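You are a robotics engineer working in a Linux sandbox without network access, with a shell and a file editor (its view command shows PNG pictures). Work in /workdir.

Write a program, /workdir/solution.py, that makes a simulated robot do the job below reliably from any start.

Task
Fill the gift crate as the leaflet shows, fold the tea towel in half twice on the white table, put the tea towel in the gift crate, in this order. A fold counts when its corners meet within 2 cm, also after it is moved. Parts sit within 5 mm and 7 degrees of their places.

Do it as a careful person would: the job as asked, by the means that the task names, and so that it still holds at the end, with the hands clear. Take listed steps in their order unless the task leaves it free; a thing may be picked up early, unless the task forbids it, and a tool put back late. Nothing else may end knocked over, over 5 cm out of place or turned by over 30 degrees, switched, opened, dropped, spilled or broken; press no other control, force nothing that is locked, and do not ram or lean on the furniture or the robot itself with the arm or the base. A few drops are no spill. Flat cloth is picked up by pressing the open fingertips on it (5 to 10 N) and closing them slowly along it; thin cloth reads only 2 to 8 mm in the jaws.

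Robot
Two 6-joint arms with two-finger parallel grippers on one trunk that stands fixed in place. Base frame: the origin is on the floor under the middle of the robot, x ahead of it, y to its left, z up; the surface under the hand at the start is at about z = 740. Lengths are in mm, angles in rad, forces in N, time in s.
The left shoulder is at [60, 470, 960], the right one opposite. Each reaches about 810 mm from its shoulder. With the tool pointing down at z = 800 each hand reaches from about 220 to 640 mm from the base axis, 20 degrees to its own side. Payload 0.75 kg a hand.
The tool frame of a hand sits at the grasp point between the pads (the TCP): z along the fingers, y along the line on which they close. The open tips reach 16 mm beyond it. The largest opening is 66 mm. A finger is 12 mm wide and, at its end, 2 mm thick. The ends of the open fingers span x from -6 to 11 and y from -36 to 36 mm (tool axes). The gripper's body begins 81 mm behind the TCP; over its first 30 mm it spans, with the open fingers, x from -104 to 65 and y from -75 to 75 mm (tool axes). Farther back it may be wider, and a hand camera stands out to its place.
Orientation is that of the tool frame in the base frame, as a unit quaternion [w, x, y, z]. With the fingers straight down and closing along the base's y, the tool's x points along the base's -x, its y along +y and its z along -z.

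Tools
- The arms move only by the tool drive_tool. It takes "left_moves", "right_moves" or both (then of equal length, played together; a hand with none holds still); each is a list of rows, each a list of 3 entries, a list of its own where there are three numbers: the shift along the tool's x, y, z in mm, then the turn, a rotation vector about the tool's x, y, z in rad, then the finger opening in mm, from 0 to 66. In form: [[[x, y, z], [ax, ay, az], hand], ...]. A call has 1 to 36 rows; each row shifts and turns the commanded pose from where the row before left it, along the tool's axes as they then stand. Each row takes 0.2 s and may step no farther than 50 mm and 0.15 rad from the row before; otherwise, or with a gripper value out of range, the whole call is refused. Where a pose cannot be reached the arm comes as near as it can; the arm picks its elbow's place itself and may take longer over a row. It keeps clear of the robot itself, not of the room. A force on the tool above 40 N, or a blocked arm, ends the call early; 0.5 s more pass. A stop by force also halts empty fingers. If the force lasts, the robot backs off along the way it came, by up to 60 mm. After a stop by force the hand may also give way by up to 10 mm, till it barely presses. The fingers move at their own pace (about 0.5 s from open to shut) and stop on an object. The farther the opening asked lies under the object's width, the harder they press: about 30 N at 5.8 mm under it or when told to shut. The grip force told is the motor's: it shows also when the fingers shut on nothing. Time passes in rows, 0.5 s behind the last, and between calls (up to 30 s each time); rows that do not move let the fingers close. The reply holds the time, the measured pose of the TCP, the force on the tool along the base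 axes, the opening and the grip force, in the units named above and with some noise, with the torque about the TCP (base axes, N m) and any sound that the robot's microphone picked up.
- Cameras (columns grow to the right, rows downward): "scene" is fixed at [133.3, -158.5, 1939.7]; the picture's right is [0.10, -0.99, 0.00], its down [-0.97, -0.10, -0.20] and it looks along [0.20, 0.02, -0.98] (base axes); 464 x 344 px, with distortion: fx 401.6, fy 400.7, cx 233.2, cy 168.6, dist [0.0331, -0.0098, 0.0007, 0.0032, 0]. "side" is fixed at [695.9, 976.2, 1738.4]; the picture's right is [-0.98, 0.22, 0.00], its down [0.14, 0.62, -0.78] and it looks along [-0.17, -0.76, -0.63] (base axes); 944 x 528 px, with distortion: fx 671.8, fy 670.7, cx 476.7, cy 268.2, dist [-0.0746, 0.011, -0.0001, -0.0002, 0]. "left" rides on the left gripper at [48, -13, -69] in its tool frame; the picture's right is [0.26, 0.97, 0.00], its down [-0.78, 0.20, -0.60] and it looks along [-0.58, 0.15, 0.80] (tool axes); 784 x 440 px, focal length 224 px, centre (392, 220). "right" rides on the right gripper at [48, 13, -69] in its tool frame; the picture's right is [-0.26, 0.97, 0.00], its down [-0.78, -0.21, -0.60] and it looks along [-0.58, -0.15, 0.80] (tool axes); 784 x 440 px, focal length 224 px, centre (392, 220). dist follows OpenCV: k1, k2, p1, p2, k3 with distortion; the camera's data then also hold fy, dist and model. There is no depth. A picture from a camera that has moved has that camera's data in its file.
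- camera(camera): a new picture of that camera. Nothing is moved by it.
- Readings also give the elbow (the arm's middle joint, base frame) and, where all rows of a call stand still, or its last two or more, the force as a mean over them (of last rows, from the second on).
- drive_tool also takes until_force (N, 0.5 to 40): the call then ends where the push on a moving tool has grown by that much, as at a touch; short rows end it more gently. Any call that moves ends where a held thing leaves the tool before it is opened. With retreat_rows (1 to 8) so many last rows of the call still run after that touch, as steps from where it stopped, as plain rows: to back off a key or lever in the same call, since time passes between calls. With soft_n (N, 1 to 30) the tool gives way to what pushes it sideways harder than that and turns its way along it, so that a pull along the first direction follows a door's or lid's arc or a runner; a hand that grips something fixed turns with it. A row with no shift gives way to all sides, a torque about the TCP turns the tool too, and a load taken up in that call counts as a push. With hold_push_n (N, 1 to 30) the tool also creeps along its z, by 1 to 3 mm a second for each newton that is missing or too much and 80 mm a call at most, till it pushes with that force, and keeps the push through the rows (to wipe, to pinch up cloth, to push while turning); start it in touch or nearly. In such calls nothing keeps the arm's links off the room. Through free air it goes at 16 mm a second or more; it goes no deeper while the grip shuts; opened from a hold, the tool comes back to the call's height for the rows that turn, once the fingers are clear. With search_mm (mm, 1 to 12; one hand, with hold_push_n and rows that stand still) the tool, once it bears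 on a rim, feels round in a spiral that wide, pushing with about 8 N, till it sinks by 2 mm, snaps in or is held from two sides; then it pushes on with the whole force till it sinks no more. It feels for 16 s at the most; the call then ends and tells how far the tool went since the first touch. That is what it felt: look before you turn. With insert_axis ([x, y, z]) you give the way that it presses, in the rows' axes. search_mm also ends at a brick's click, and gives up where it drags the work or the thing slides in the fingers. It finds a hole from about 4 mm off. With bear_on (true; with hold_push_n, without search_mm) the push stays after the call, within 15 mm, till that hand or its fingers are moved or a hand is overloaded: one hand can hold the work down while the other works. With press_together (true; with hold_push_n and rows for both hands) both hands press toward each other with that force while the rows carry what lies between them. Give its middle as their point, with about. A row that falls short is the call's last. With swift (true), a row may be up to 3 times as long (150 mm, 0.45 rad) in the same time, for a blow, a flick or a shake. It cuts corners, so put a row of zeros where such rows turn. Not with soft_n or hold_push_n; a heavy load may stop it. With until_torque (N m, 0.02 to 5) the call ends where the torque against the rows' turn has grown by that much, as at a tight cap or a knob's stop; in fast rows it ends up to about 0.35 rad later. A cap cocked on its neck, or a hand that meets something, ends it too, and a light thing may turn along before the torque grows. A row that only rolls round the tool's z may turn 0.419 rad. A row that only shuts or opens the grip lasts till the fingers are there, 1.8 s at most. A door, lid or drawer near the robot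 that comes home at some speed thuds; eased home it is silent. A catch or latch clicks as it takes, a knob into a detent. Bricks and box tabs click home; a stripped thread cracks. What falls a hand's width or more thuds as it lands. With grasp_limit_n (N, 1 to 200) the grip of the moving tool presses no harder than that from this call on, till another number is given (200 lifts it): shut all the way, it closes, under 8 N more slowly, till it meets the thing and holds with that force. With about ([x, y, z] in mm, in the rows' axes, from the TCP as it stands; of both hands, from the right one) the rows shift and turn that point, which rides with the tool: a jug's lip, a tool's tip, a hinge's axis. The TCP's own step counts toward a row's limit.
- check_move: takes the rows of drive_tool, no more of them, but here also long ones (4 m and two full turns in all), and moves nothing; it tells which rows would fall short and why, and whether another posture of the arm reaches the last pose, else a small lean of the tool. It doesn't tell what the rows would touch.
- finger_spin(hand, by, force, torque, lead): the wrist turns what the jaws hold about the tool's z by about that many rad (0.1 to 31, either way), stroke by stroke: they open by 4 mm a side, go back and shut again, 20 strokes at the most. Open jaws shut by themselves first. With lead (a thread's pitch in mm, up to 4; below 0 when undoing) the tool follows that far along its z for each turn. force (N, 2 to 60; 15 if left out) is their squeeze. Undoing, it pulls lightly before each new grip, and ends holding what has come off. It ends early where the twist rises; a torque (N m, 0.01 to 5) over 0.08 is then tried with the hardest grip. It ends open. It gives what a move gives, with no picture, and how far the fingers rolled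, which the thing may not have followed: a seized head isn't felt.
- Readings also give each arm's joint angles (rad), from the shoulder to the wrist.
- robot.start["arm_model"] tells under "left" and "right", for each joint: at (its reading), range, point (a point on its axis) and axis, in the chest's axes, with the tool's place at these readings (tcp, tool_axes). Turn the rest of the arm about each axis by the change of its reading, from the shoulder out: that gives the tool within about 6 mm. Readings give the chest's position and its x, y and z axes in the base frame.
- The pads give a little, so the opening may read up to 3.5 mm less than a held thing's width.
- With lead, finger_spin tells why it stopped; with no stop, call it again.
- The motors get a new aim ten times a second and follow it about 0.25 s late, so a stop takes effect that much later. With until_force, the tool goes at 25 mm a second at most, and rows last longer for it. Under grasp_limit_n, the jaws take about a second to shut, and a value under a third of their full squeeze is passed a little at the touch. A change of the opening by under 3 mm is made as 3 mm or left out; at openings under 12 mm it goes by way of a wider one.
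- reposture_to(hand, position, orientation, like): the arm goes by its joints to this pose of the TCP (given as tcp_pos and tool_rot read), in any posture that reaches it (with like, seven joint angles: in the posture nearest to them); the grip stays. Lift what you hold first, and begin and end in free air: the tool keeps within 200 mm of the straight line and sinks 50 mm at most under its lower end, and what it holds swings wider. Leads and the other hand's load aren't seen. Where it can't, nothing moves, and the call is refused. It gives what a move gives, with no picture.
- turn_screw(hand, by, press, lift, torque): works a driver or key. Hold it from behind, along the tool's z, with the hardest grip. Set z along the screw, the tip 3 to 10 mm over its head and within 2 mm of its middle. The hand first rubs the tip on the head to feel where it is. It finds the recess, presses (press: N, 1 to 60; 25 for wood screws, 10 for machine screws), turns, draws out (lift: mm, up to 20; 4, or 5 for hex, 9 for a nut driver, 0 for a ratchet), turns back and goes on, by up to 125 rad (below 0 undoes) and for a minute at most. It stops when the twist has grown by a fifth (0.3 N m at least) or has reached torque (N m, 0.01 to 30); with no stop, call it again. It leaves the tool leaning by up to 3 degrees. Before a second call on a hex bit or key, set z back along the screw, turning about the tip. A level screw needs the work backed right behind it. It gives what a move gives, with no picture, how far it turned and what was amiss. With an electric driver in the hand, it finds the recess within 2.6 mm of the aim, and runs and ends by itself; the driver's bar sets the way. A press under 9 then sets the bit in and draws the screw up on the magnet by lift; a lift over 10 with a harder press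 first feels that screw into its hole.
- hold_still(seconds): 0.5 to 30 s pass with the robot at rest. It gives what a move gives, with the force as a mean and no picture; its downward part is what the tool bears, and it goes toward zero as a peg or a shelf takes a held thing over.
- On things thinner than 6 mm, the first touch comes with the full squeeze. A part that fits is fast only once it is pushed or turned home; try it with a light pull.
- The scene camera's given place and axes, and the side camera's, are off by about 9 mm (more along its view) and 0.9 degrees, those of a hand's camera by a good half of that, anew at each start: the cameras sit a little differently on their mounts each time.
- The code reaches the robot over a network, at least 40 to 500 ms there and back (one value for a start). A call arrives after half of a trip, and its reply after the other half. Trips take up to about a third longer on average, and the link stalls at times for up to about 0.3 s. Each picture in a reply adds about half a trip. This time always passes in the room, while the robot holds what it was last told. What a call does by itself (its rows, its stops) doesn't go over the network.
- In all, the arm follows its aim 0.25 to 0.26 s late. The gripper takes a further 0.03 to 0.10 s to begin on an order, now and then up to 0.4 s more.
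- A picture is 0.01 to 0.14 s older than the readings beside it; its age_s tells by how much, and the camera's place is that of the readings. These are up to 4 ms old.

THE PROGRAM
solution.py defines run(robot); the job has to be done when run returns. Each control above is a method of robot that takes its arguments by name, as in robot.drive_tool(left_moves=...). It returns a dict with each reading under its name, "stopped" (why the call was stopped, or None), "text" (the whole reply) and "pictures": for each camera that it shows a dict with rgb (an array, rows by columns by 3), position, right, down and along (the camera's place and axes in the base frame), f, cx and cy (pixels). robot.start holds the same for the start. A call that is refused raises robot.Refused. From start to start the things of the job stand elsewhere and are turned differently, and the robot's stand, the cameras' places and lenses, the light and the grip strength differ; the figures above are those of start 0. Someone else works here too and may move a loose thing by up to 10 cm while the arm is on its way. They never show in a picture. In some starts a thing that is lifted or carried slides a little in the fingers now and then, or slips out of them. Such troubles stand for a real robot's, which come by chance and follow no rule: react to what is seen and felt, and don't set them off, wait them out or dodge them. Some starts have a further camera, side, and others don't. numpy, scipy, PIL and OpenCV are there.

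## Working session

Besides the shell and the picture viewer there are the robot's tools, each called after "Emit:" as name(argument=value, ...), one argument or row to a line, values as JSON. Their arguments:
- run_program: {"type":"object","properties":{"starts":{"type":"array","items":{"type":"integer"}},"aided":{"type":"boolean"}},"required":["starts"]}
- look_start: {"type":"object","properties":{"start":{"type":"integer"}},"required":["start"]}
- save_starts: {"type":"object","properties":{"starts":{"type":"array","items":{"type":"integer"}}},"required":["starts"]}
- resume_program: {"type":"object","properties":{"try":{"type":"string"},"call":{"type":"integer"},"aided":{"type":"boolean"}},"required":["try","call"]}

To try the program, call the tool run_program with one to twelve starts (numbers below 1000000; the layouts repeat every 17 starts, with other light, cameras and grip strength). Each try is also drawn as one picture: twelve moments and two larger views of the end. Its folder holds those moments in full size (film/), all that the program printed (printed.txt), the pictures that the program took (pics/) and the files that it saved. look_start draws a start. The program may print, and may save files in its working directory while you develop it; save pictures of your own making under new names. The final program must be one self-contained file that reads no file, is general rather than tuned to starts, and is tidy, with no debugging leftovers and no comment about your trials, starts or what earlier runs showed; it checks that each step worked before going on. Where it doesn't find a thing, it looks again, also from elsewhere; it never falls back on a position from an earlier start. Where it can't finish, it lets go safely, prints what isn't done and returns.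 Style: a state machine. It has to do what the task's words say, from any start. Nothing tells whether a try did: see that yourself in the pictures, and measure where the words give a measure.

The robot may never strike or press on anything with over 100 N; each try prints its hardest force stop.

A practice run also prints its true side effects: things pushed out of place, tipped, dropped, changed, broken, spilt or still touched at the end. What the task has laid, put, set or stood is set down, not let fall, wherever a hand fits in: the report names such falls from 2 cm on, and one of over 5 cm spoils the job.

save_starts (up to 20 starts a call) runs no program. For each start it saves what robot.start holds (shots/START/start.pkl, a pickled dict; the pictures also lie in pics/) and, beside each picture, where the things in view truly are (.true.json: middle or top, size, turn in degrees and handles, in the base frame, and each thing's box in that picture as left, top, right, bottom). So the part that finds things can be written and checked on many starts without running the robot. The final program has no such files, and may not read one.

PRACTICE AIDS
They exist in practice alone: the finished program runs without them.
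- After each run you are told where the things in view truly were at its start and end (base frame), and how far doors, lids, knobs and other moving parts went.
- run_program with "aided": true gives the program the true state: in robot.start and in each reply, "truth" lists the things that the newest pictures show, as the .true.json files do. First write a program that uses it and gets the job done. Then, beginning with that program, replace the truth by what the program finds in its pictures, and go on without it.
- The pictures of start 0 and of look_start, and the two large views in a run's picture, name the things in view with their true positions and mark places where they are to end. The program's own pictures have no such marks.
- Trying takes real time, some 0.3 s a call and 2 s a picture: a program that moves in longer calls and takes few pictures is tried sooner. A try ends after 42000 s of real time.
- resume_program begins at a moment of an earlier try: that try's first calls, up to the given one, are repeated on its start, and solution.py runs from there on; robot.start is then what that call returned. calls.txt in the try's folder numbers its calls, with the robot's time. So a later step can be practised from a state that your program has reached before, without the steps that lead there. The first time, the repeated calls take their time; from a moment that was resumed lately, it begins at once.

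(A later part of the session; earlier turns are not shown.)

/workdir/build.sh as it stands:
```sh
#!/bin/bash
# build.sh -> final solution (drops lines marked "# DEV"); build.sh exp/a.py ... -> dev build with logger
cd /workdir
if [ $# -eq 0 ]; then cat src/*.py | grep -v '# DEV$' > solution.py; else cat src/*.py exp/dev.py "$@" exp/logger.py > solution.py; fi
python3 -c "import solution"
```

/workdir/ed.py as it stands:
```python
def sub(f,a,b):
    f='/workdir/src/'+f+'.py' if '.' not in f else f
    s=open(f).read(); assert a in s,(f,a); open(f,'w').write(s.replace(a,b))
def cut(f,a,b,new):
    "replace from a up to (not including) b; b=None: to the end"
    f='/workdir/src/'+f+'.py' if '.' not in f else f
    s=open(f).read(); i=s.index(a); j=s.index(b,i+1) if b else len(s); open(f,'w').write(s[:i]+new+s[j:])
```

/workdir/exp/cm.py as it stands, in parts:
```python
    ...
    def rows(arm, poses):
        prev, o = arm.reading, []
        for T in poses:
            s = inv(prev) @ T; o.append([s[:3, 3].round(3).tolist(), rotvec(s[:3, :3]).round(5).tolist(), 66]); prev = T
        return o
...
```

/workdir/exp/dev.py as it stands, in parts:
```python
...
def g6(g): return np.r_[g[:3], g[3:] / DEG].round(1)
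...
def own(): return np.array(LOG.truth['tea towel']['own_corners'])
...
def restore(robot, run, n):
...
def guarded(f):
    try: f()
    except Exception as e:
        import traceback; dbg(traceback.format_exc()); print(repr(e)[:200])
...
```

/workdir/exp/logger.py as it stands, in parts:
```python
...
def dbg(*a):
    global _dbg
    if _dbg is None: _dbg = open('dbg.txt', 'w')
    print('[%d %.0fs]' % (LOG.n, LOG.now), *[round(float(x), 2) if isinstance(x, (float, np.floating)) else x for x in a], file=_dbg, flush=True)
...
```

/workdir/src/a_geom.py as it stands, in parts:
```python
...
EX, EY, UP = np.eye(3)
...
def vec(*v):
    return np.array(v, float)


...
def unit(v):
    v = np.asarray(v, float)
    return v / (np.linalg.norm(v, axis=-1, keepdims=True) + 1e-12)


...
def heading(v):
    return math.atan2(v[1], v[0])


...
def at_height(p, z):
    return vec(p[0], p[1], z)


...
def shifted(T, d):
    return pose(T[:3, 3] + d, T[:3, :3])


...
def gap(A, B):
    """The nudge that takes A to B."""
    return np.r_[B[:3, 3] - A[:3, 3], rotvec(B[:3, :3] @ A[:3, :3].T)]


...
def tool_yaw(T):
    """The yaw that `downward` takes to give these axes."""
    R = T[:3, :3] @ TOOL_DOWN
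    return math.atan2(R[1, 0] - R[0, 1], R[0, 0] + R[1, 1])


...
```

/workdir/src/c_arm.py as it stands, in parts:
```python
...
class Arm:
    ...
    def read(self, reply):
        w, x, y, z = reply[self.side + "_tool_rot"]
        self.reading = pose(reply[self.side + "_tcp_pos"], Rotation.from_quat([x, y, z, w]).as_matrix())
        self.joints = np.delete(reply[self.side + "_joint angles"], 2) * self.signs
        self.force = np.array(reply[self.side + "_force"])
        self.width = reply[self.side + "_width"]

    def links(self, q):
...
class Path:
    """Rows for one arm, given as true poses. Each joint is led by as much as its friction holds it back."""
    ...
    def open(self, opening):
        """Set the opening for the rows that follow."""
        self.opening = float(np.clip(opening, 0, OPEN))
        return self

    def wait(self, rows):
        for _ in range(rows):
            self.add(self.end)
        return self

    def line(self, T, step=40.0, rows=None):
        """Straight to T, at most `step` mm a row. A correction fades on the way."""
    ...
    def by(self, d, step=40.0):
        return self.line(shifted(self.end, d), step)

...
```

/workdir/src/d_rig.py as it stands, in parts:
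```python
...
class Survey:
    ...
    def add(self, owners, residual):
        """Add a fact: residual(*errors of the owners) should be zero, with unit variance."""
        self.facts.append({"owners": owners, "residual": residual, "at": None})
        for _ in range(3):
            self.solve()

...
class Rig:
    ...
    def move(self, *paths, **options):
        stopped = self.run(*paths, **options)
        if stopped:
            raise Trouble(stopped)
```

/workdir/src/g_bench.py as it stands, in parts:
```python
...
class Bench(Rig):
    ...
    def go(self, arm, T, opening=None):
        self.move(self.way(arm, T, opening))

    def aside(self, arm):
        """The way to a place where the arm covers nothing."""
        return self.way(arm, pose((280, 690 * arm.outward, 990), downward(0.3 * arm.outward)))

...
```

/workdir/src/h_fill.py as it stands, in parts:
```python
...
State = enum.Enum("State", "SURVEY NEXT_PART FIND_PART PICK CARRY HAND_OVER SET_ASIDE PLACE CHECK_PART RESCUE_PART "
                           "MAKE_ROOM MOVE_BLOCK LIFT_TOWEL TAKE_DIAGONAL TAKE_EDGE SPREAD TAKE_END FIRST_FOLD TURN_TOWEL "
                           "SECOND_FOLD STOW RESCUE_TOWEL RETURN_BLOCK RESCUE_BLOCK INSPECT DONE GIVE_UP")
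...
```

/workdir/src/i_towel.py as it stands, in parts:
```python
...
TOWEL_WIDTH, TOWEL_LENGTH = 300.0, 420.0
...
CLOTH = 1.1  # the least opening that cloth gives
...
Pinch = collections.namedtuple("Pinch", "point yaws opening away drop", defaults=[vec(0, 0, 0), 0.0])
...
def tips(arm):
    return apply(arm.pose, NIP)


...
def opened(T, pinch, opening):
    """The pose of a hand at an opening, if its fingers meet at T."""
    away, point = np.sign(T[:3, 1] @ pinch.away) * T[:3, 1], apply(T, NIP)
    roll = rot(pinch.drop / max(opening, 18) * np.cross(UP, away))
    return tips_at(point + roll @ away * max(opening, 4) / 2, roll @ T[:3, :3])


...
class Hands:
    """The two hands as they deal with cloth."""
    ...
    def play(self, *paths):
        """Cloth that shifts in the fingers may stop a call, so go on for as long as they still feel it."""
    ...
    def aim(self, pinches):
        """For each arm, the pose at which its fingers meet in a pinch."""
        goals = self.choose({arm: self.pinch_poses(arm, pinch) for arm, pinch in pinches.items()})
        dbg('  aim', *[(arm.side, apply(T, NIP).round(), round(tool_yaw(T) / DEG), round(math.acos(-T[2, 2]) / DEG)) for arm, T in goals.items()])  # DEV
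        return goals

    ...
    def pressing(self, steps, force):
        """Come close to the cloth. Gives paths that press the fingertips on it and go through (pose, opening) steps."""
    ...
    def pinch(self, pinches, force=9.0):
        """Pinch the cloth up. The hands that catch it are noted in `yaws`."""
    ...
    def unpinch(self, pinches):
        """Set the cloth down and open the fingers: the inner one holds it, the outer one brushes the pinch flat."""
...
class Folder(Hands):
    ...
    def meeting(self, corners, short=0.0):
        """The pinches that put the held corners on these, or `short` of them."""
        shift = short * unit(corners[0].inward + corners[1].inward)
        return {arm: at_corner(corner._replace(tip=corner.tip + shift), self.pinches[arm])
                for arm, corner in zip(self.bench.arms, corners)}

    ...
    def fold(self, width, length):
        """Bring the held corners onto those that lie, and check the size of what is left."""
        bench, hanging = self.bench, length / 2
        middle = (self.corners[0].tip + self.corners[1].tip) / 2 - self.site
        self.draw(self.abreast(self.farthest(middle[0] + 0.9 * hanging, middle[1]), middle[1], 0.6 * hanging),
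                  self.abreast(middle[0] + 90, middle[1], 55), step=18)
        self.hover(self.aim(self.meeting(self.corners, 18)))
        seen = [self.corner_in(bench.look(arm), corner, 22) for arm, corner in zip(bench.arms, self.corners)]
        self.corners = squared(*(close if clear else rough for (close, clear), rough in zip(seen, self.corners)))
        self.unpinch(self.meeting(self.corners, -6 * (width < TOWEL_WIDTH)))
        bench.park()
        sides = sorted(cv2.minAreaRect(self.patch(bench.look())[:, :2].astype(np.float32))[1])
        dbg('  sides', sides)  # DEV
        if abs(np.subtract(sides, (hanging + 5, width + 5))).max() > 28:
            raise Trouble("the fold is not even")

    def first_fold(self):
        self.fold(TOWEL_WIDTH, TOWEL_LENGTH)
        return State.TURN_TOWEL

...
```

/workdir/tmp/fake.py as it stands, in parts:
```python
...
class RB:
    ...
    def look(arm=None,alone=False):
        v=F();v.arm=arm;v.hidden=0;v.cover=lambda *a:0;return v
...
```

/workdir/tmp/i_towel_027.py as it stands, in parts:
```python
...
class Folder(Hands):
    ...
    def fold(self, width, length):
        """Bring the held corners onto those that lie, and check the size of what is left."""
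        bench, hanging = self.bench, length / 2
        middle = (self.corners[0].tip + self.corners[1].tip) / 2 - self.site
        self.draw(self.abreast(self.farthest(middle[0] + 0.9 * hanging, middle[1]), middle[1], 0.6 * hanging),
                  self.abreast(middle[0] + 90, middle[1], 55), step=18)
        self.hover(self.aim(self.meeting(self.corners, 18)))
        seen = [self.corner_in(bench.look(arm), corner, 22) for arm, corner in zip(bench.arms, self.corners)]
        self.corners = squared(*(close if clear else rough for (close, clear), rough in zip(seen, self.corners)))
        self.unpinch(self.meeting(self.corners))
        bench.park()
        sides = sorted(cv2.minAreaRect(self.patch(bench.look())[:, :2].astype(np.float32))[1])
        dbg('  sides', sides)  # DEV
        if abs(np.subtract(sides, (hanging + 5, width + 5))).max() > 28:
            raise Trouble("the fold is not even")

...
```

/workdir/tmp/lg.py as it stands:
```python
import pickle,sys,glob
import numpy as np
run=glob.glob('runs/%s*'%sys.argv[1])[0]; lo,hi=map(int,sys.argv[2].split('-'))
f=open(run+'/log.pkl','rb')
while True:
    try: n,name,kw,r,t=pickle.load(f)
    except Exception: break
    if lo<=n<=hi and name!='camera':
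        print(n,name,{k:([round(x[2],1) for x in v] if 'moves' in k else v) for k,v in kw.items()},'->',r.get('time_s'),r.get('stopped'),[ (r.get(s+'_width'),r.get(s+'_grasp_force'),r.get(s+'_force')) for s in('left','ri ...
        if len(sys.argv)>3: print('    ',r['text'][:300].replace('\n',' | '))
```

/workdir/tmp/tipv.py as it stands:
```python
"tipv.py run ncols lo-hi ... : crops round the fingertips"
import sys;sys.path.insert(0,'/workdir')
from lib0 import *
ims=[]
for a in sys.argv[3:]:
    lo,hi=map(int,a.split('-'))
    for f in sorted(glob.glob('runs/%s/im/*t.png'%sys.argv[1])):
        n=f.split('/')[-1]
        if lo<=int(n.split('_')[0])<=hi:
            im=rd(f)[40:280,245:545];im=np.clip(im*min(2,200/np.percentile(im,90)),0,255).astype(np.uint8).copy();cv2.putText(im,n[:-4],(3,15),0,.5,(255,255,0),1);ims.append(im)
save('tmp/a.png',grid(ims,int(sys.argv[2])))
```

```bash
cd /workdir
python3 - <<'E'
from ed import *
sub('src/c_arm.py','''        self.width = reply[self.side + "_width"]
''','''        self.width, self.grasp = reply[self.side + "_width"], reply[self.side + "_grasp_force"]
''')
E
cat > exp/q4.py <<'E'

def trial(f, arm, edge, away, W, force, drop, rforce, rdrop, tab=12):
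    b = f.bench; I = [0, 3] if away[1] < 0 else [1, 2]
    def rel(): return [tuple(((c - edge) * (1, -away[1], 1)).round().astype(int).tolist()) for c in own()[I] + (3, -2, 0)]
    before = rel()
    P = Pinch(edge - (tab + W) * away, [heading(away) + math.pi / 2 * (1 if away[1] < 0 else -1)], W, away, drop); T = f.aim({arm: P})[arm]
    steps = {arm: [(opened(T, P, o), o) for o in (*np.arange(W, 13, -4), 0)]}
    b.go(arm, shifted(steps[arm][0][0], 40 * UP), W)
    (p,) = f.pressing(steps, force)
    try:
        h = copy.copy(p); k = len(p.rows) - 4; h.rows, p.rows = p.rows[:k], p.rows[k:]; f.play(h); b.look(arm); mid = (arm.width, round(arm.force[2]), *rel())
        f.play(p.wait(1))
    except Trouble: mid = 'stop'; f.play(Path(arm).open(0).wait(1))
    a = (arm.width, arm.grasp, g6(gap(steps[arm][-1][0], arm.pose))[:3].round(), round(arm.force[2]))
    b.run(Path(arm).line(T, 10).open(4).wait(1).open(0).wait(1)); b.look(arm); a2 = (arm.width, arm.grasp, *rel())
    b.run(Path(arm).line(shifted(T, 25 * UP), 12).by(35 * UP - 12 * away, 25).wait(2)); b.look(arm); h = own()[I, 2] - 740; w = arm.width, arm.grasp
    T = shifted(T, UP); Q = P._replace(drop=rdrop)
    (p,) = f.pressing({arm: [(opened(T, Q, o), o) for o in (0, *np.arange(14, W + 4, 5))]}, rforce)
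    b.run(p); b.look(arm); o = round(arm.force[2]), *rel()
    b.run(Path(arm).by(40 * UP, 14)); b.look(arm)
    dbg('RES', *before, '| mid', mid, '| shut', *a, '| again', *a2, '| held', h, w, '| open', *o, '| after', *rel())
def trials(job):
    f, b = job.folder, job.bench
    f.first_fold()
    for t in ((40, 16, 0.01, 5, -0.6), (40, 10, 0.01, 5, -0.2), (52, 14, 0.01, 8, -0.6)):
        for s in (-1, 1):
            C = own() + (3, -2, 0); I = [0, 3] if s < 0 else [1, 2]; dbg('TRIAL', 'RL'[s > 0], t)
            trial(f, f.left, vec(C[I, 0].max() + 24, s * (s * C[I, 1]).min(), 740), s * EY, *t)
def run(robot):
    job = restore(robot, '022_start102', 339); job.bench.look(); guarded(lambda: trials(job))
E
./build.sh exp/q4.py
```

```text
(no output)
```

Emit:
resume_program(
  try="022_start102",
  call=339,
  aided=true,
)

```text
start 102: the program ran to its end; ended at 775 s after 110 calls; force stops 0; side effects: none; picture: runs/036_start102/film.png
truly, at the start (base frame, mm): gift crate middle [435.0, -477.0, 760.0], turned 89.0 degrees; crate divider middle [405.0, 265.0, 767.0], turned -156.0 degrees; rhubarb sauce jar middle [480.0, -222.0, 768.0], turned 139.0 degrees; chia jam jar middle [489.0, -75.0, 768.0], turned 174.0 degrees; maple syrup jar middle [676.0, -356.0, 768.0], turned -68.0 degrees; chutney jar middle [568.0, -186.0, 768.0], turned 53.0 degrees; jam spoon middle [516.0, 164.0, 804.0], turned -68.0 degrees; syrup dipper middle [537.0, 112.0, 800.0], turned -68.0 degrees; tea towel middle [377.0, 31.0, 761.0], its own corners [[489.0, 39.0, 741.0], [388.0, 41.0, 741.0], [265.0, -34.0, 741.0], [336.0, 56.0, 791.0]], 18% lying open; white table top [530.0, -100.0, 740.0], turned 90.0 degrees; gift crate top [465.0,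 -477.0, 746.0], turned -91.0 degrees; slotted block middle [405.0, 265.0, 749.0], turned -66.0 degrees
truly, at the end (base frame, mm): gift crate middle [434.0, -483.0, 760.0], turned 90.0 degrees; crate divider middle [366.0, -484.0, 767.0], turned 90.0 degrees; rhubarb sauce jar middle [334.0, -550.0, 774.0], turned 112.0 degrees; chia jam jar middle [333.0, -496.0, 774.0], turned -5.0 degrees; maple syrup jar middle [335.0, -441.0, 774.0], turned 143.0 degrees; chutney jar middle [335.0, -385.0, 774.0], turned -21.0 degrees; jam spoon middle [347.0, -590.0, 798.0], turned 90.0 degrees; syrup dipper middle [318.0, -590.0, 795.0], turned -138.0 degrees; tea towel middle [339.0, 30.0, 744.0], its own corners [[237.0, -87.0, 741.0], [268.0, 182.0, 746.0], [251.0, 174.0, 741.0], [248.0, -107.0, 754.0]], 48% lying open; white table top [530.0, -100.0, 740.0], turned 90.0 degrees; gift crate top [464.0, -483.0, 746.0], turned -90.0 degrees; slotted block middle [405.0, 265.0, 749.0], turned -65.0 degrees; spoon holder middle [527.0, 139.0, 760.0], turned -69.0 degrees
truly, parts that move: light switch rocker turns from -7 (shut) to 7 (open) degrees: 7 at the start, 7 to 7 on the way, 7 at the end
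began 07:14:02
ended 07:35:30 real 1288 cpu 5 sim 774.7
```

```bash
cd /workdir; grep "TRIAL\|RES\|STOP\|FOLDED\|Error" runs/036*/dbg.txt; python3 tmp/tipv.py 036_start102 5 16-200
```

```text
[13 639s] FOLDED [ 250. -101.  741.] [276. 193. 744.] [272. 187. 743.] [ 253. -103.  744.] [4, 7, 295, 290, 288, 296]
[15 642s] TRIAL R (40, 16, 0.01, 5, -0.6)
[31 667s] RES (-27, 0, 1) (-24, -2, 4) | mid (27.2, 16, (-26, 1, 1), (-22, 5, 6)) | shut 2.2 33.0 [ 0. -2.  2.] 15 | again 2.0 32.8 (-27, -2, 1) (-16, 23, 6) | held [ 1. 30.] (2.0, 33.3) | open 8 (-27, -9, 1) (-15, -10, 6) | after (-28, -8, 1) (-15, -9, 5)
[31 667s] TRIAL L (40, 16, 0.01, 5, -0.6)
[38 677s] STOP stopped in row 2 (left hand): the held thing left the tool; the commanded pose is now the measured one
[47 687s] RES (-24, -7, 4) (-29, 0, 3) | mid (27.0, 19, (-19, 9, 1), (-24, 13, 1)) | shut 6.2 5.1 [7. 3. 2.] 18 | again 2.8 32.4 (-11, 24, 2) (-28, 47, 1) | held [38. 59.] (2.8, 33.0) | open 5 (-9, -9, 1) (-29, 5, 1) | after (-16, -10, 6) (-32, -1, 1)
[47 687s] TRIAL R (40, 10, 0.01, 5, -0.2)
[63 708s] RES (-37, 0, 1) (-24, -1, 5) | mid (26.4, 9, (-36, 6, 1), (-20, 9, 9)) | shut 5.8 4.1 [-1. -2.  1.] 10 | again 2.2 27.5 (-42, 22, 1) (-18, 31, 7) | held [ 1. 52.] (2.2, 27.3) | open 6 (-39, -5, 9) (-22, 4, 18) | after (-42, -3, 5) (-28, 2, 11)
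[63 708s] TRIAL L (40, 10, 0.01, 5, -0.2)
[79 729s] RES (-24, -7, 4) (-36, 0, 1) | mid (27.6, 14, (-20, 2, 1), (-32, 10, 1)) | shut 3.4 32.9 [4. 1. 2.] 12 | again 3.2 33.0 (-16, 23, 3) (-32, 37, 1) | held [48. 52.] (3.2, 33.2) | open 4 (-20, -10, 7) (-36, 4, 2) | after (-23, -11, 7) (-39, 4, 1)
[79 729s] TRIAL R (52, 14, 0.01, 8, -0.6)
[95 753s] RES (-38, -4, 2) (-24, 0, 9) | mid (25.2, 15, (-35, 9, 1), (-22, 20, 3)) | shut 8.4 26.9 [-1. -4.  2.] 14 | again 3.2 32.9 (-32, 38, 1) (-12, 42, 5) | held [34. 49.] (3.2, 33.0) | open 8 (-32, 24, 1) (-19, 1, 2) | after (-35, 24, 1) (-24, 2, 13)
[95 753s] TRIAL L (52, 14, 0.01, 8, -0.6)
[110 775s] RES (-24, -11, 5) (-37, 0, 1) | mid (27.2, 19, (-18, 14, 1), (-31, 27, 1)) | shut 8.2 31.9 [8. 4. 2.] 18 | again 3.4 32.8 (-16, 37, 1) (-31, 49, 1) | held [41. 49.] (3.2, 33.2) | open 8 (-15, -8, 1) (-32, 0, 2) | after (-21, -13, 6) (-38, -5, 1)
```

View /workdir/tmp/a.png

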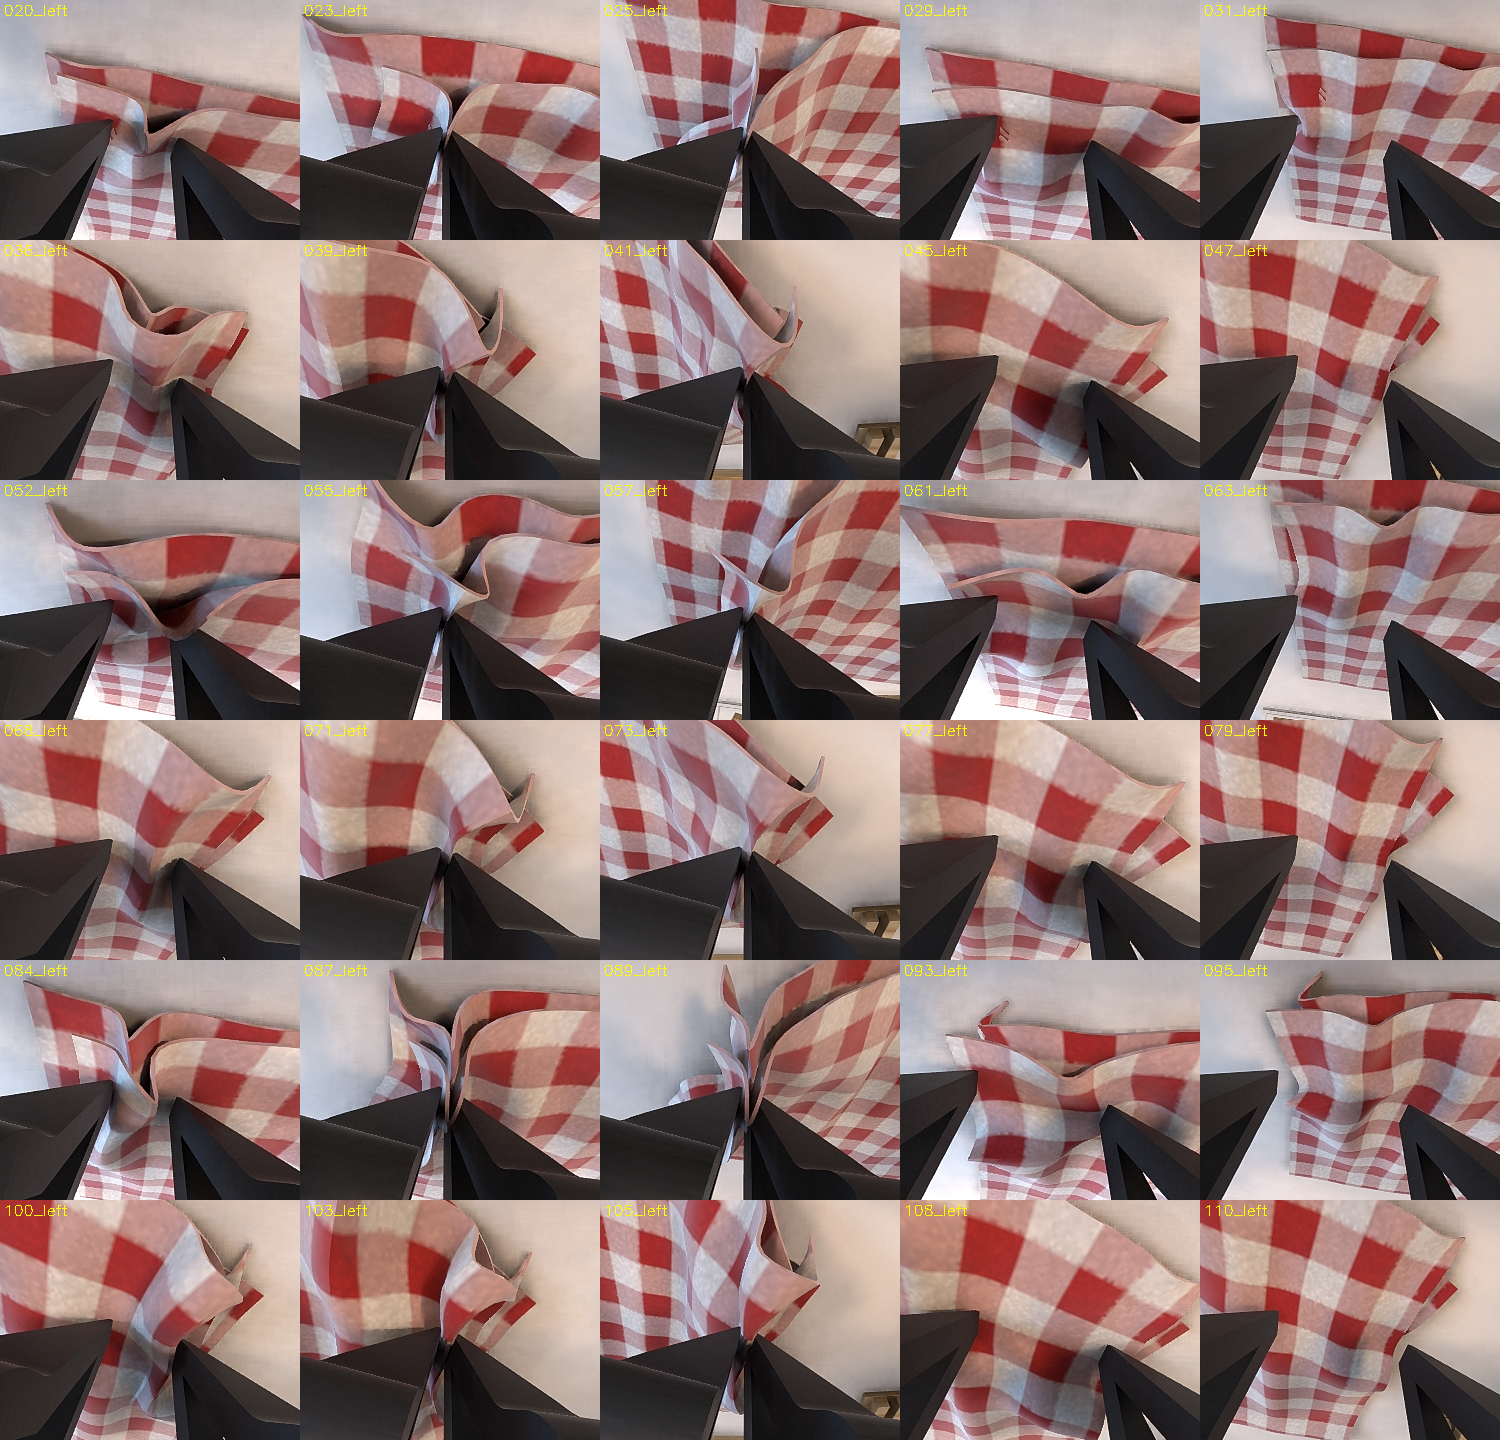

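```bash
cd /workdir
cat > exp/q4.py <<'E'

def trial(f, arm, edge, away, bite, force, seq, lift=False):
    b = f.bench; I = [0, 3]; W = seq[0][0]
    def rel(): return [tuple((c - edge).round().astype(int).tolist()) for c in own()[I] + (3, -2, 0)] if lift else []
    before = rel()
    P = Pinch(edge - bite * away, [heading(away) + math.pi / 2], W, away, 0.5); T = f.aim({arm: P})[arm]
    def steps(seq): return {arm: [(opened(T, P._replace(drop=d), o), o) for o, d in seq]}
    b.go(arm, shifted(steps(seq)[arm][0][0], 30 * UP), W)
    (p,) = f.pressing(steps(seq), force); push = p.end[:3, 3] - steps(seq)[arm][-1][0][:3, 3]
    try:
        h = copy.copy(p); k = len(p.rows) - 5; h.rows, p.rows = p.rows[:k], p.rows[k:]; f.play(h); b.look(arm); mid = (arm.width, round(arm.force[2]), *rel())
        f.play(p.open(4).wait(1).open(0).wait(1))
    except Trouble: mid = 'stop'; f.play(Path(arm).open(0).wait(1))
    a = (arm.width, arm.grasp, round(arm.force[2]), *rel()); b.look(arm)
    back = [(o, -0.6) for o in (0, *np.arange(14, 46, 6))]
    if lift:
        b.run(Path(arm).line(shifted(T, 25 * UP), 12).by(35 * UP - 12 * away, 25).wait(1)); a += ('held', own()[I, 2] - 740, arm.width)
        (p,) = f.pressing(steps(back), 5)
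    else:
        p = Path(arm)
        for U, o in steps(back)[arm]: p.open(o).add(shifted(U, push * 6 / force))
    b.run(p.by(30 * UP, 16)); b.look(arm)
    dbg('RES', *before, '| mid', mid, '| shut', *a, '| after', *rel())
def close(o, d=0): return [(w, d) for w in (*np.arange(o, 13, -4), 0)]
def trials(job):
    f, b = job.folder, job.bench
    b.park = lambda: 0
    with contextlib.suppress(Trouble): f.first_fold()
    b.move(b.aside(f.right))
    HOP = [(62, 1.6), (58, 1.6), (54, 1.6), (50, 1.6), (46, 1.6), (42, 1.6), (45, -3), (45, -9), (38, -9), (38, -4)] + close(38)
    BACK = [(62, 1.6), (56, 1.6), (52, 1.6), (48, 1.6), (44, 1.6), (40, 1.6), (35, 1.6), (30, 1.6), (42, 1), (56, 0), (56, -8), (40, -8), (40, -4)] + close(40)
    for name, where, t in (('hop', 0, (54, 12, HOP, True)), ('hard', 150, (64, 24, close(52))), ('back', 215, (54, 12, BACK)), ('hop', 85, (54, 12, HOP)), ('hard', -110, (64, 24, close(52)))):
        C = own() + (3, -2, 0); dbg('TRIAL', name, where)
        if where > 0: trial(f, f.left, at_height(C[3] + where * unit(C[2] - C[3]), 740), np.cross(UP, unit(C[2] - C[3])) * (1, 1, 0), *t)
        else: trial(f, f.left, vec(C[[0, 3], 0].max() + 24 - where, C[[0, 3], 1].mean() + 0.07 * where, 740), -EY, *t)
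def run(robot):
    job = restore(robot, '022_start102', 339); job.bench.look(); guarded(lambda: trials(job))
E
./build.sh exp/q4.py
```

```text
(no output)
```

Emit:
resume_program(
  try="022_start102",
  call=339,
  aided=true,
)

```text
start 102: the program ran to its end; ended at 733 s after 63 calls; force stops 0; side effects: none; picture: runs/037_start102/film.png
truly, at the start (base frame, mm): gift crate middle [435.0, -477.0, 760.0], turned 89.0 degrees; crate divider middle [405.0, 265.0, 767.0], turned -156.0 degrees; rhubarb sauce jar middle [480.0, -222.0, 768.0], turned 139.0 degrees; chia jam jar middle [489.0, -75.0, 768.0], turned 174.0 degrees; maple syrup jar middle [676.0, -356.0, 768.0], turned -68.0 degrees; chutney jar middle [568.0, -186.0, 768.0], turned 53.0 degrees; jam spoon middle [516.0, 164.0, 804.0], turned -68.0 degrees; syrup dipper middle [537.0, 112.0, 800.0], turned -68.0 degrees; tea towel middle [377.0, 31.0, 761.0], its own corners [[489.0, 39.0, 741.0], [388.0, 41.0, 741.0], [265.0, -34.0, 741.0], [336.0, 56.0, 791.0]], 18% lying open; white table top [530.0, -100.0, 740.0], turned 90.0 degrees; gift crate top [465.0, -477.0, 746.0], turned -91.0 degrees; slotted block middle [405.0, 265.0, 749.0], turned -66.0 degrees
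truly, at the end (base frame, mm): gift crate middle [434.0, -483.0, 760.0], turned 90.0 degrees; crate divider middle [366.0, -484.0, 767.0], turned 90.0 degrees; rhubarb sauce jar middle [334.0, -550.0, 774.0], turned 112.0 degrees; chia jam jar middle [333.0, -496.0, 774.0], turned -5.0 degrees; maple syrup jar middle [335.0, -441.0, 774.0], turned 143.0 degrees; chutney jar middle [335.0, -385.0, 774.0], turned -21.0 degrees; jam spoon middle [347.0, -590.0, 798.0], turned 90.0 degrees; syrup dipper middle [318.0, -590.0, 795.0], turned -138.0 degrees; tea towel middle [352.0, 23.0, 744.0], its own corners [[249.0, -108.0, 741.0], [260.0, 158.0, 741.0], [251.0, 158.0, 741.0], [254.0, -117.0, 743.0]], 47% lying open; white table top [530.0, -100.0, 740.0], turned 90.0 degrees; gift crate top [464.0, -483.0, 746.0], turned -90.0 degrees; spoon holder middle [527.0, 139.0, 760.0], turned -69.0 degrees; slotted block middle [405.0, 265.0, 749.0], turned -65.0 degrees; gift crate leaflet middle [739.0, -25.0, 873.0], turned -90.0 degrees
truly, parts that move: light switch rocker turns from -7 (shut) to 7 (open) degrees: 7 at the start, 7 to 7 on the way, 7 at the end
began 07:46:36
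ended 08:00:01 real 805 cpu 4 sim 732.4
```

```bash
cd /workdir; R=$(ls runs | tail -1); echo $R; grep "TRIAL\|RES\|STOP\|FOLDED\|Error\|Trouble" runs/$R/dbg.txt; python3 tmp/tipv.py $R 6 14-200
```

```text
037_start102
[13 639s] FOLDED [ 251. -102.  741.] [277. 192. 743.] [273. 187. 743.] [ 253. -103.  744.] [3, 6, 295, 290, 289, 295]
[15 643s] TRIAL hop 0
[27 664s] RES (-26, 0, 1) (-24, 0, 4) | mid (29.6, 12, (-27, -2, 1), (-21, 6, 4)) | shut 2.2 33.0 12 (-28, 2, 6) (-15, 26, 5) held [ 1. 52.] 2.0 | after (-33, 6, 1) (-13, -4, 3)
[27 664s] TRIAL hard 150
[36 678s] RES | mid (31.6, 25) | shut 1.8 33.0 23 | after
[36 678s] TRIAL back 215
[45 693s] RES | mid (29.4, 17) | shut 3.6 33.4 17 | after
[45 693s] TRIAL hop 85
[54 712s] RES | mid (28.8, 17) | shut 5.2 8.7 18 | after
[54 712s] TRIAL hard -110
[63 732s] RES | mid (32.2, 25) | shut 9.6 26.6 25 | after
```

View /workdir/tmp/a.png

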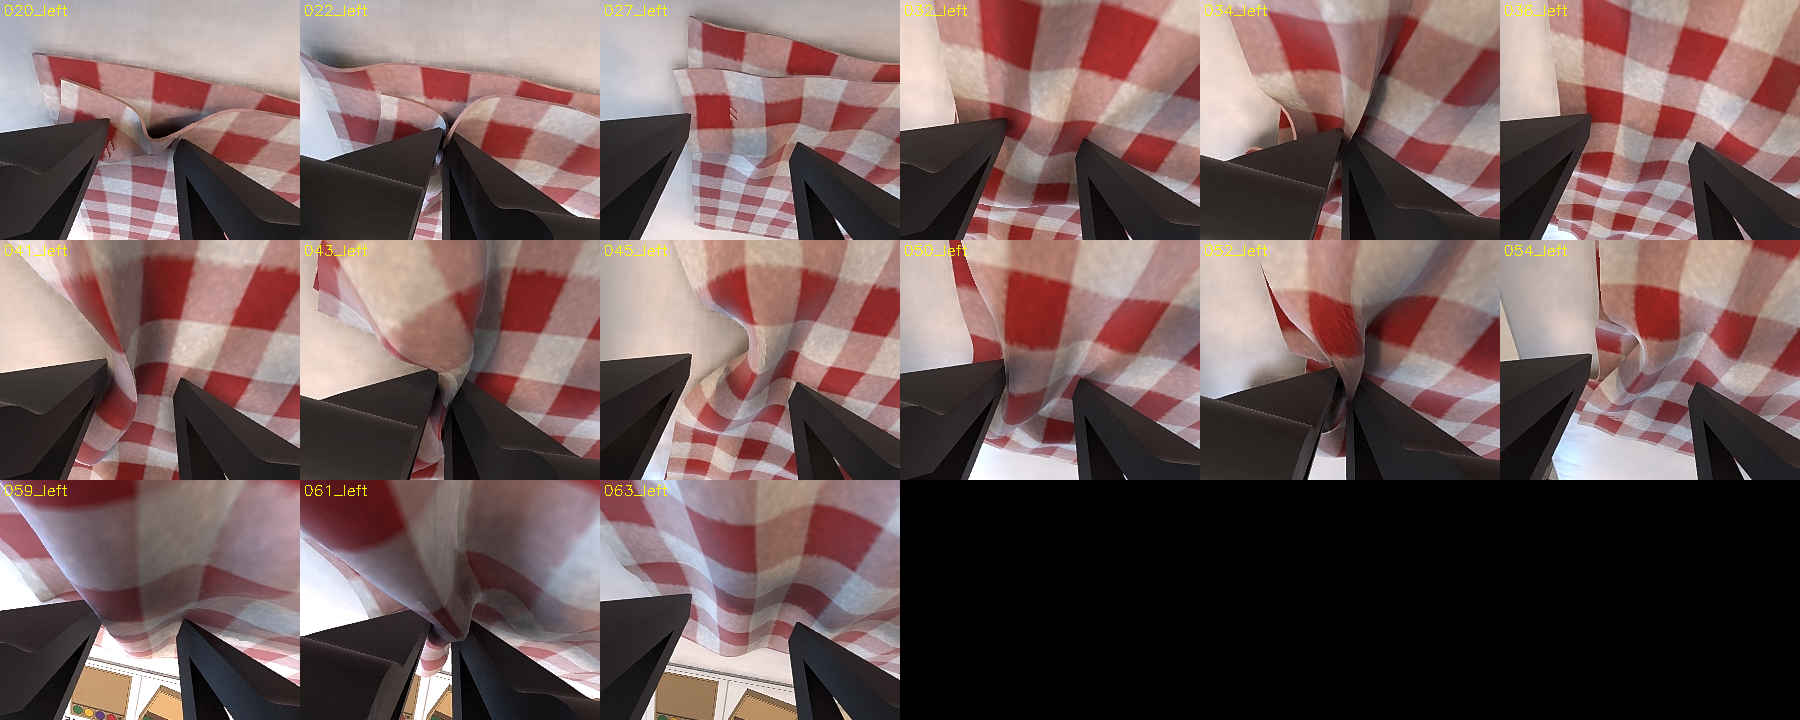

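```bash
cd /workdir
cat > exp/q5.py <<'E'

DOUBLE_PINCHES = Pinch(vec(25, 52, 0), [0], 40, -EY, 0.01), Pinch(vec(36, 28, 0), [-math.pi / 2], 45, -EX, 2.1)
def peel(self, pinches, force=10.0):
    if len(pinches) < 2: return Hands.pinch(self, pinches, force)
    b = self.bench; L, R = b.arms
    goals = self.aim(pinches)
    steps = {arm: [(opened(goals[arm], pinch, opening), opening) for opening in (*np.arange(pinch.opening, 13, -4), 0, 4, 0)] for arm, pinch in pinches.items()}
    for arm, ((T, opening), *_) in reversed(steps.items()):
        b.go(arm, shifted(T, 55 * UP), opening)
    pl, pr = self.pressing(steps, force)
    def log(s): b.look(L); dbg('  ' + s, *[(a.width, a.grasp, tips(a).round(), round(a.force[2])) for a in b.arms], *own())
    h = copy.copy(pl); k = len(pl.rows) - len(steps[L]) + 1; h.rows, pl.rows = pl.rows[:k], pl.rows[k:]
    self.play(h, pr); log('right shut')
    self.play(Path(R).line(goals[R], 10).open(4).wait(1).open(0).by(30 * UP, 10).by(vec(-14, 14, 40), 15)); log('right up')
    h = copy.copy(pl); h.rows, pl.rows = pl.rows[:3], pl.rows[3:]
    self.play(h); log('mid')
    self.play(pl)
    self.play(Path(L).line(goals[L], 10).open(4).wait(1).open(0).by(40 * UP, 10)); log('lifted')
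    self.yaws.update({arm: tool_yaw(T) for arm, T in goals.items() if arm.width > CLOTH})
    if own()[0, 2] < 748: raise KeyError('lower lost')
def run(robot):
    Folder.rescue_towel = lambda self: State.DONE
    Folder.pinch = peel
    Folder.stow = lambda self: State.DONE
    job = restore(robot, '022_start102', 339); job.bench.look(); guarded(job.run)
E
python3 - <<'E'
from ed import *
sub('src/i_towel.py','self.unpinch(self.meeting(self.corners, -6 * (width < TOWEL_WIDTH)))','self.unpinch(self.meeting(self.corners))')
E
./build.sh exp/q5.py
```

```text
(no output)
```

Emit:
resume_program(
  try="022_start102",
  call=339,
  aided=true,
)

```text
start 102: the program ran to its end; ended at 671 s after 33 calls; force stops 0; side effects: tea towel is still touched; picture: runs/038_start102/film.png
truly, at the start (base frame, mm): gift crate middle [435.0, -477.0, 760.0], turned 89.0 degrees; crate divider middle [405.0, 265.0, 767.0], turned -156.0 degrees; rhubarb sauce jar middle [480.0, -222.0, 768.0], turned 139.0 degrees; chia jam jar middle [489.0, -75.0, 768.0], turned 174.0 degrees; maple syrup jar middle [676.0, -356.0, 768.0], turned -68.0 degrees; chutney jar middle [568.0, -186.0, 768.0], turned 53.0 degrees; jam spoon middle [516.0, 164.0, 804.0], turned -68.0 degrees; syrup dipper middle [537.0, 112.0, 800.0], turned -68.0 degrees; tea towel middle [377.0, 31.0, 761.0], its own corners [[489.0, 39.0, 741.0], [388.0, 41.0, 741.0], [265.0, -34.0, 741.0], [336.0, 56.0, 791.0]], 18% lying open; white table top [530.0, -100.0, 740.0], turned 90.0 degrees; gift crate top [465.0, -477.0, 746.0], turned -91.0 degrees; slotted block middle [405.0, 265.0, 749.0], turned -66.0 degrees
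truly, at the end (base frame, mm): gift crate middle [434.0, -483.0, 760.0], turned 90.0 degrees; crate divider middle [366.0, -484.0, 767.0], turned 90.0 degrees; rhubarb sauce jar middle [334.0, -550.0, 774.0], turned 112.0 degrees; chia jam jar middle [333.0, -496.0, 774.0], turned -5.0 degrees; maple syrup jar middle [335.0, -441.0, 774.0], turned 143.0 degrees; chutney jar middle [335.0, -385.0, 774.0], turned -21.0 degrees; jam spoon middle [347.0, -590.0, 798.0], turned 90.0 degrees; syrup dipper middle [318.0, -590.0, 795.0], turned -138.0 degrees; tea towel middle [363.0, 33.0, 752.0], its own corners [[259.0, -108.0, 741.0], [284.0, 186.0, 743.0], [279.0, 180.0, 743.0], [260.0, -67.0, 768.0]], 45% lying open; white table top [530.0, -100.0, 740.0], turned 90.0 degrees; gift crate top [464.0, -483.0, 746.0], turned -90.0 degrees; spoon holder middle [527.0, 139.0, 760.0], turned -69.0 degrees; gift crate leaflet middle [739.0, -25.0, 873.0], turned -90.0 degrees; slotted block middle [405.0, 265.0, 749.0], turned -65.0 degrees
truly, parts that move: light switch rocker turns from -7 (shut) to 7 (open) degrees: 7 at the start, 7 to 7 on the way, 7 at the end
began 08:05:27
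KeyError('lower lost')
ended 08:09:59 real 272 cpu 2 sim 670.3
```

```bash
cd /workdir; R=$(ls runs | tail -1); echo $R; grep -v " off \|route" runs/$R/dbg.txt | cut -c1-250 | tail -45; python3 tmp/tipv.py $R 6 20-200
```

```text
038_start102
[1 624s] == FIRST_FOLD
[2 628s]   drew [2.0, 1.4] [358. 157. 800.] [357. -64. 803.] | [ 252. -100.  741.] [272. 192. 746.] [346. 174. 780.] [344. -80. 783.]
[2 628s]   aim ('left', array([331., 164., 742.]), -93, 7) ('right', array([311., -82., 743.]), 87, 14)
[4 630s]   corner left True [272. 190.] -46 0 true [-0.  2.  5.]
[5 630s]   corner right True [ 255. -101.] 40 3 true [-3.  1.  1.]
[5 630s]   aim ('left', array([313., 163., 742.]), -93, 7) ('right', array([292., -82., 743.]), 87, 14)
[10 636s]   opened [ 7.1 -2.7  4.  -0.8 -0.7 -0.1] [ 4.8  1.7  3.4  0.9 -0.4 -0. ] [ 252. -101.  741.] [279. 192. 743.] [274. 188. 744.] [252. -95. 744.] [6, 6, 294, 283, 289, 288]
[13 638s] FOLDED [ 252. -101.  741.] [278. 192. 743.] [273. 187. 743.] [ 253. -103.  744.] [3, 7, 294, 290, 288, 296]
[15 642s]   sides [211.8174591064453, 304.7948913574219]
[15 642s] == TURN_TOWEL
[17 645s]   corner right True [ 254. -106.] 40 6 true [-1.  3.  4.]
[19 647s]   corner right True [ 462. -120.] 131 2 true [-209.   17.    4.]
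[20 650s]   aim ('left', array([283., -55., 743.]), -4, 28) ('right', array([436., -82., 743.]), -4, 7)
[26 661s]   right shut (38.8, 0.0, array([283., -76., 744.]), 13) (11.0, 31.5, array([438., -89., 742.]), 12) [ 252. -103.  741.] [285. 187. 743.] [280. 181. 743.] [ 254. -107.  746.]
[28 664s]   right up (38.8, 0.1, array([283., -76., 745.]), 13) (10.8, 30.3, array([419., -67., 810.]), -3) [ 255. -105.  741.] [285. 187. 743.] [280. 181. 743.] [ 259. -109.  749.]
[30 666s]   mid (26.4, 0.1, array([282., -72., 745.]), 9) (10.8, 30.7, array([419., -67., 811.]), -2) [ 255. -101.  741.] [285. 187. 743.] [280. 181. 743.] [ 261. -103.  745.]
[33 670s]   lifted (2.0, 32.8, array([282., -55., 781.]), -3) (10.8, 30.3, array([420., -66., 813.]), -3) [ 259. -108.  741.] [284. 186. 743.] [279. 180. 743.] [260. -67. 768.]
[33 670s] Traceback (most recent call last):
  File "solution.py", line 2625, in guarded
    try: f()
         ~^^
  File "solution.py", line 2556, in run
    self.state = step()
                 ~~~~^^
  File "solution.py", line 2390, in turn_towel
    self.take_corners(ends, DOUBLE_PINCHES)
    ~~~~~~~~~~~~~~~~~^^^^^^^^^^^^^^^^^^^^^^
  File "solution.py", line 2342, in take_corners
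    self.pinch(todo)
    ~~~~~~~~~~^^^^^^
  File "solution.py", line 2674, in peel
    if own()[0, 2] < 748: raise KeyError('lower lost')
                          ^^^^^^^^^^^^^^^^^^^^^^^^^^^^
KeyError: 'lower lost'
```

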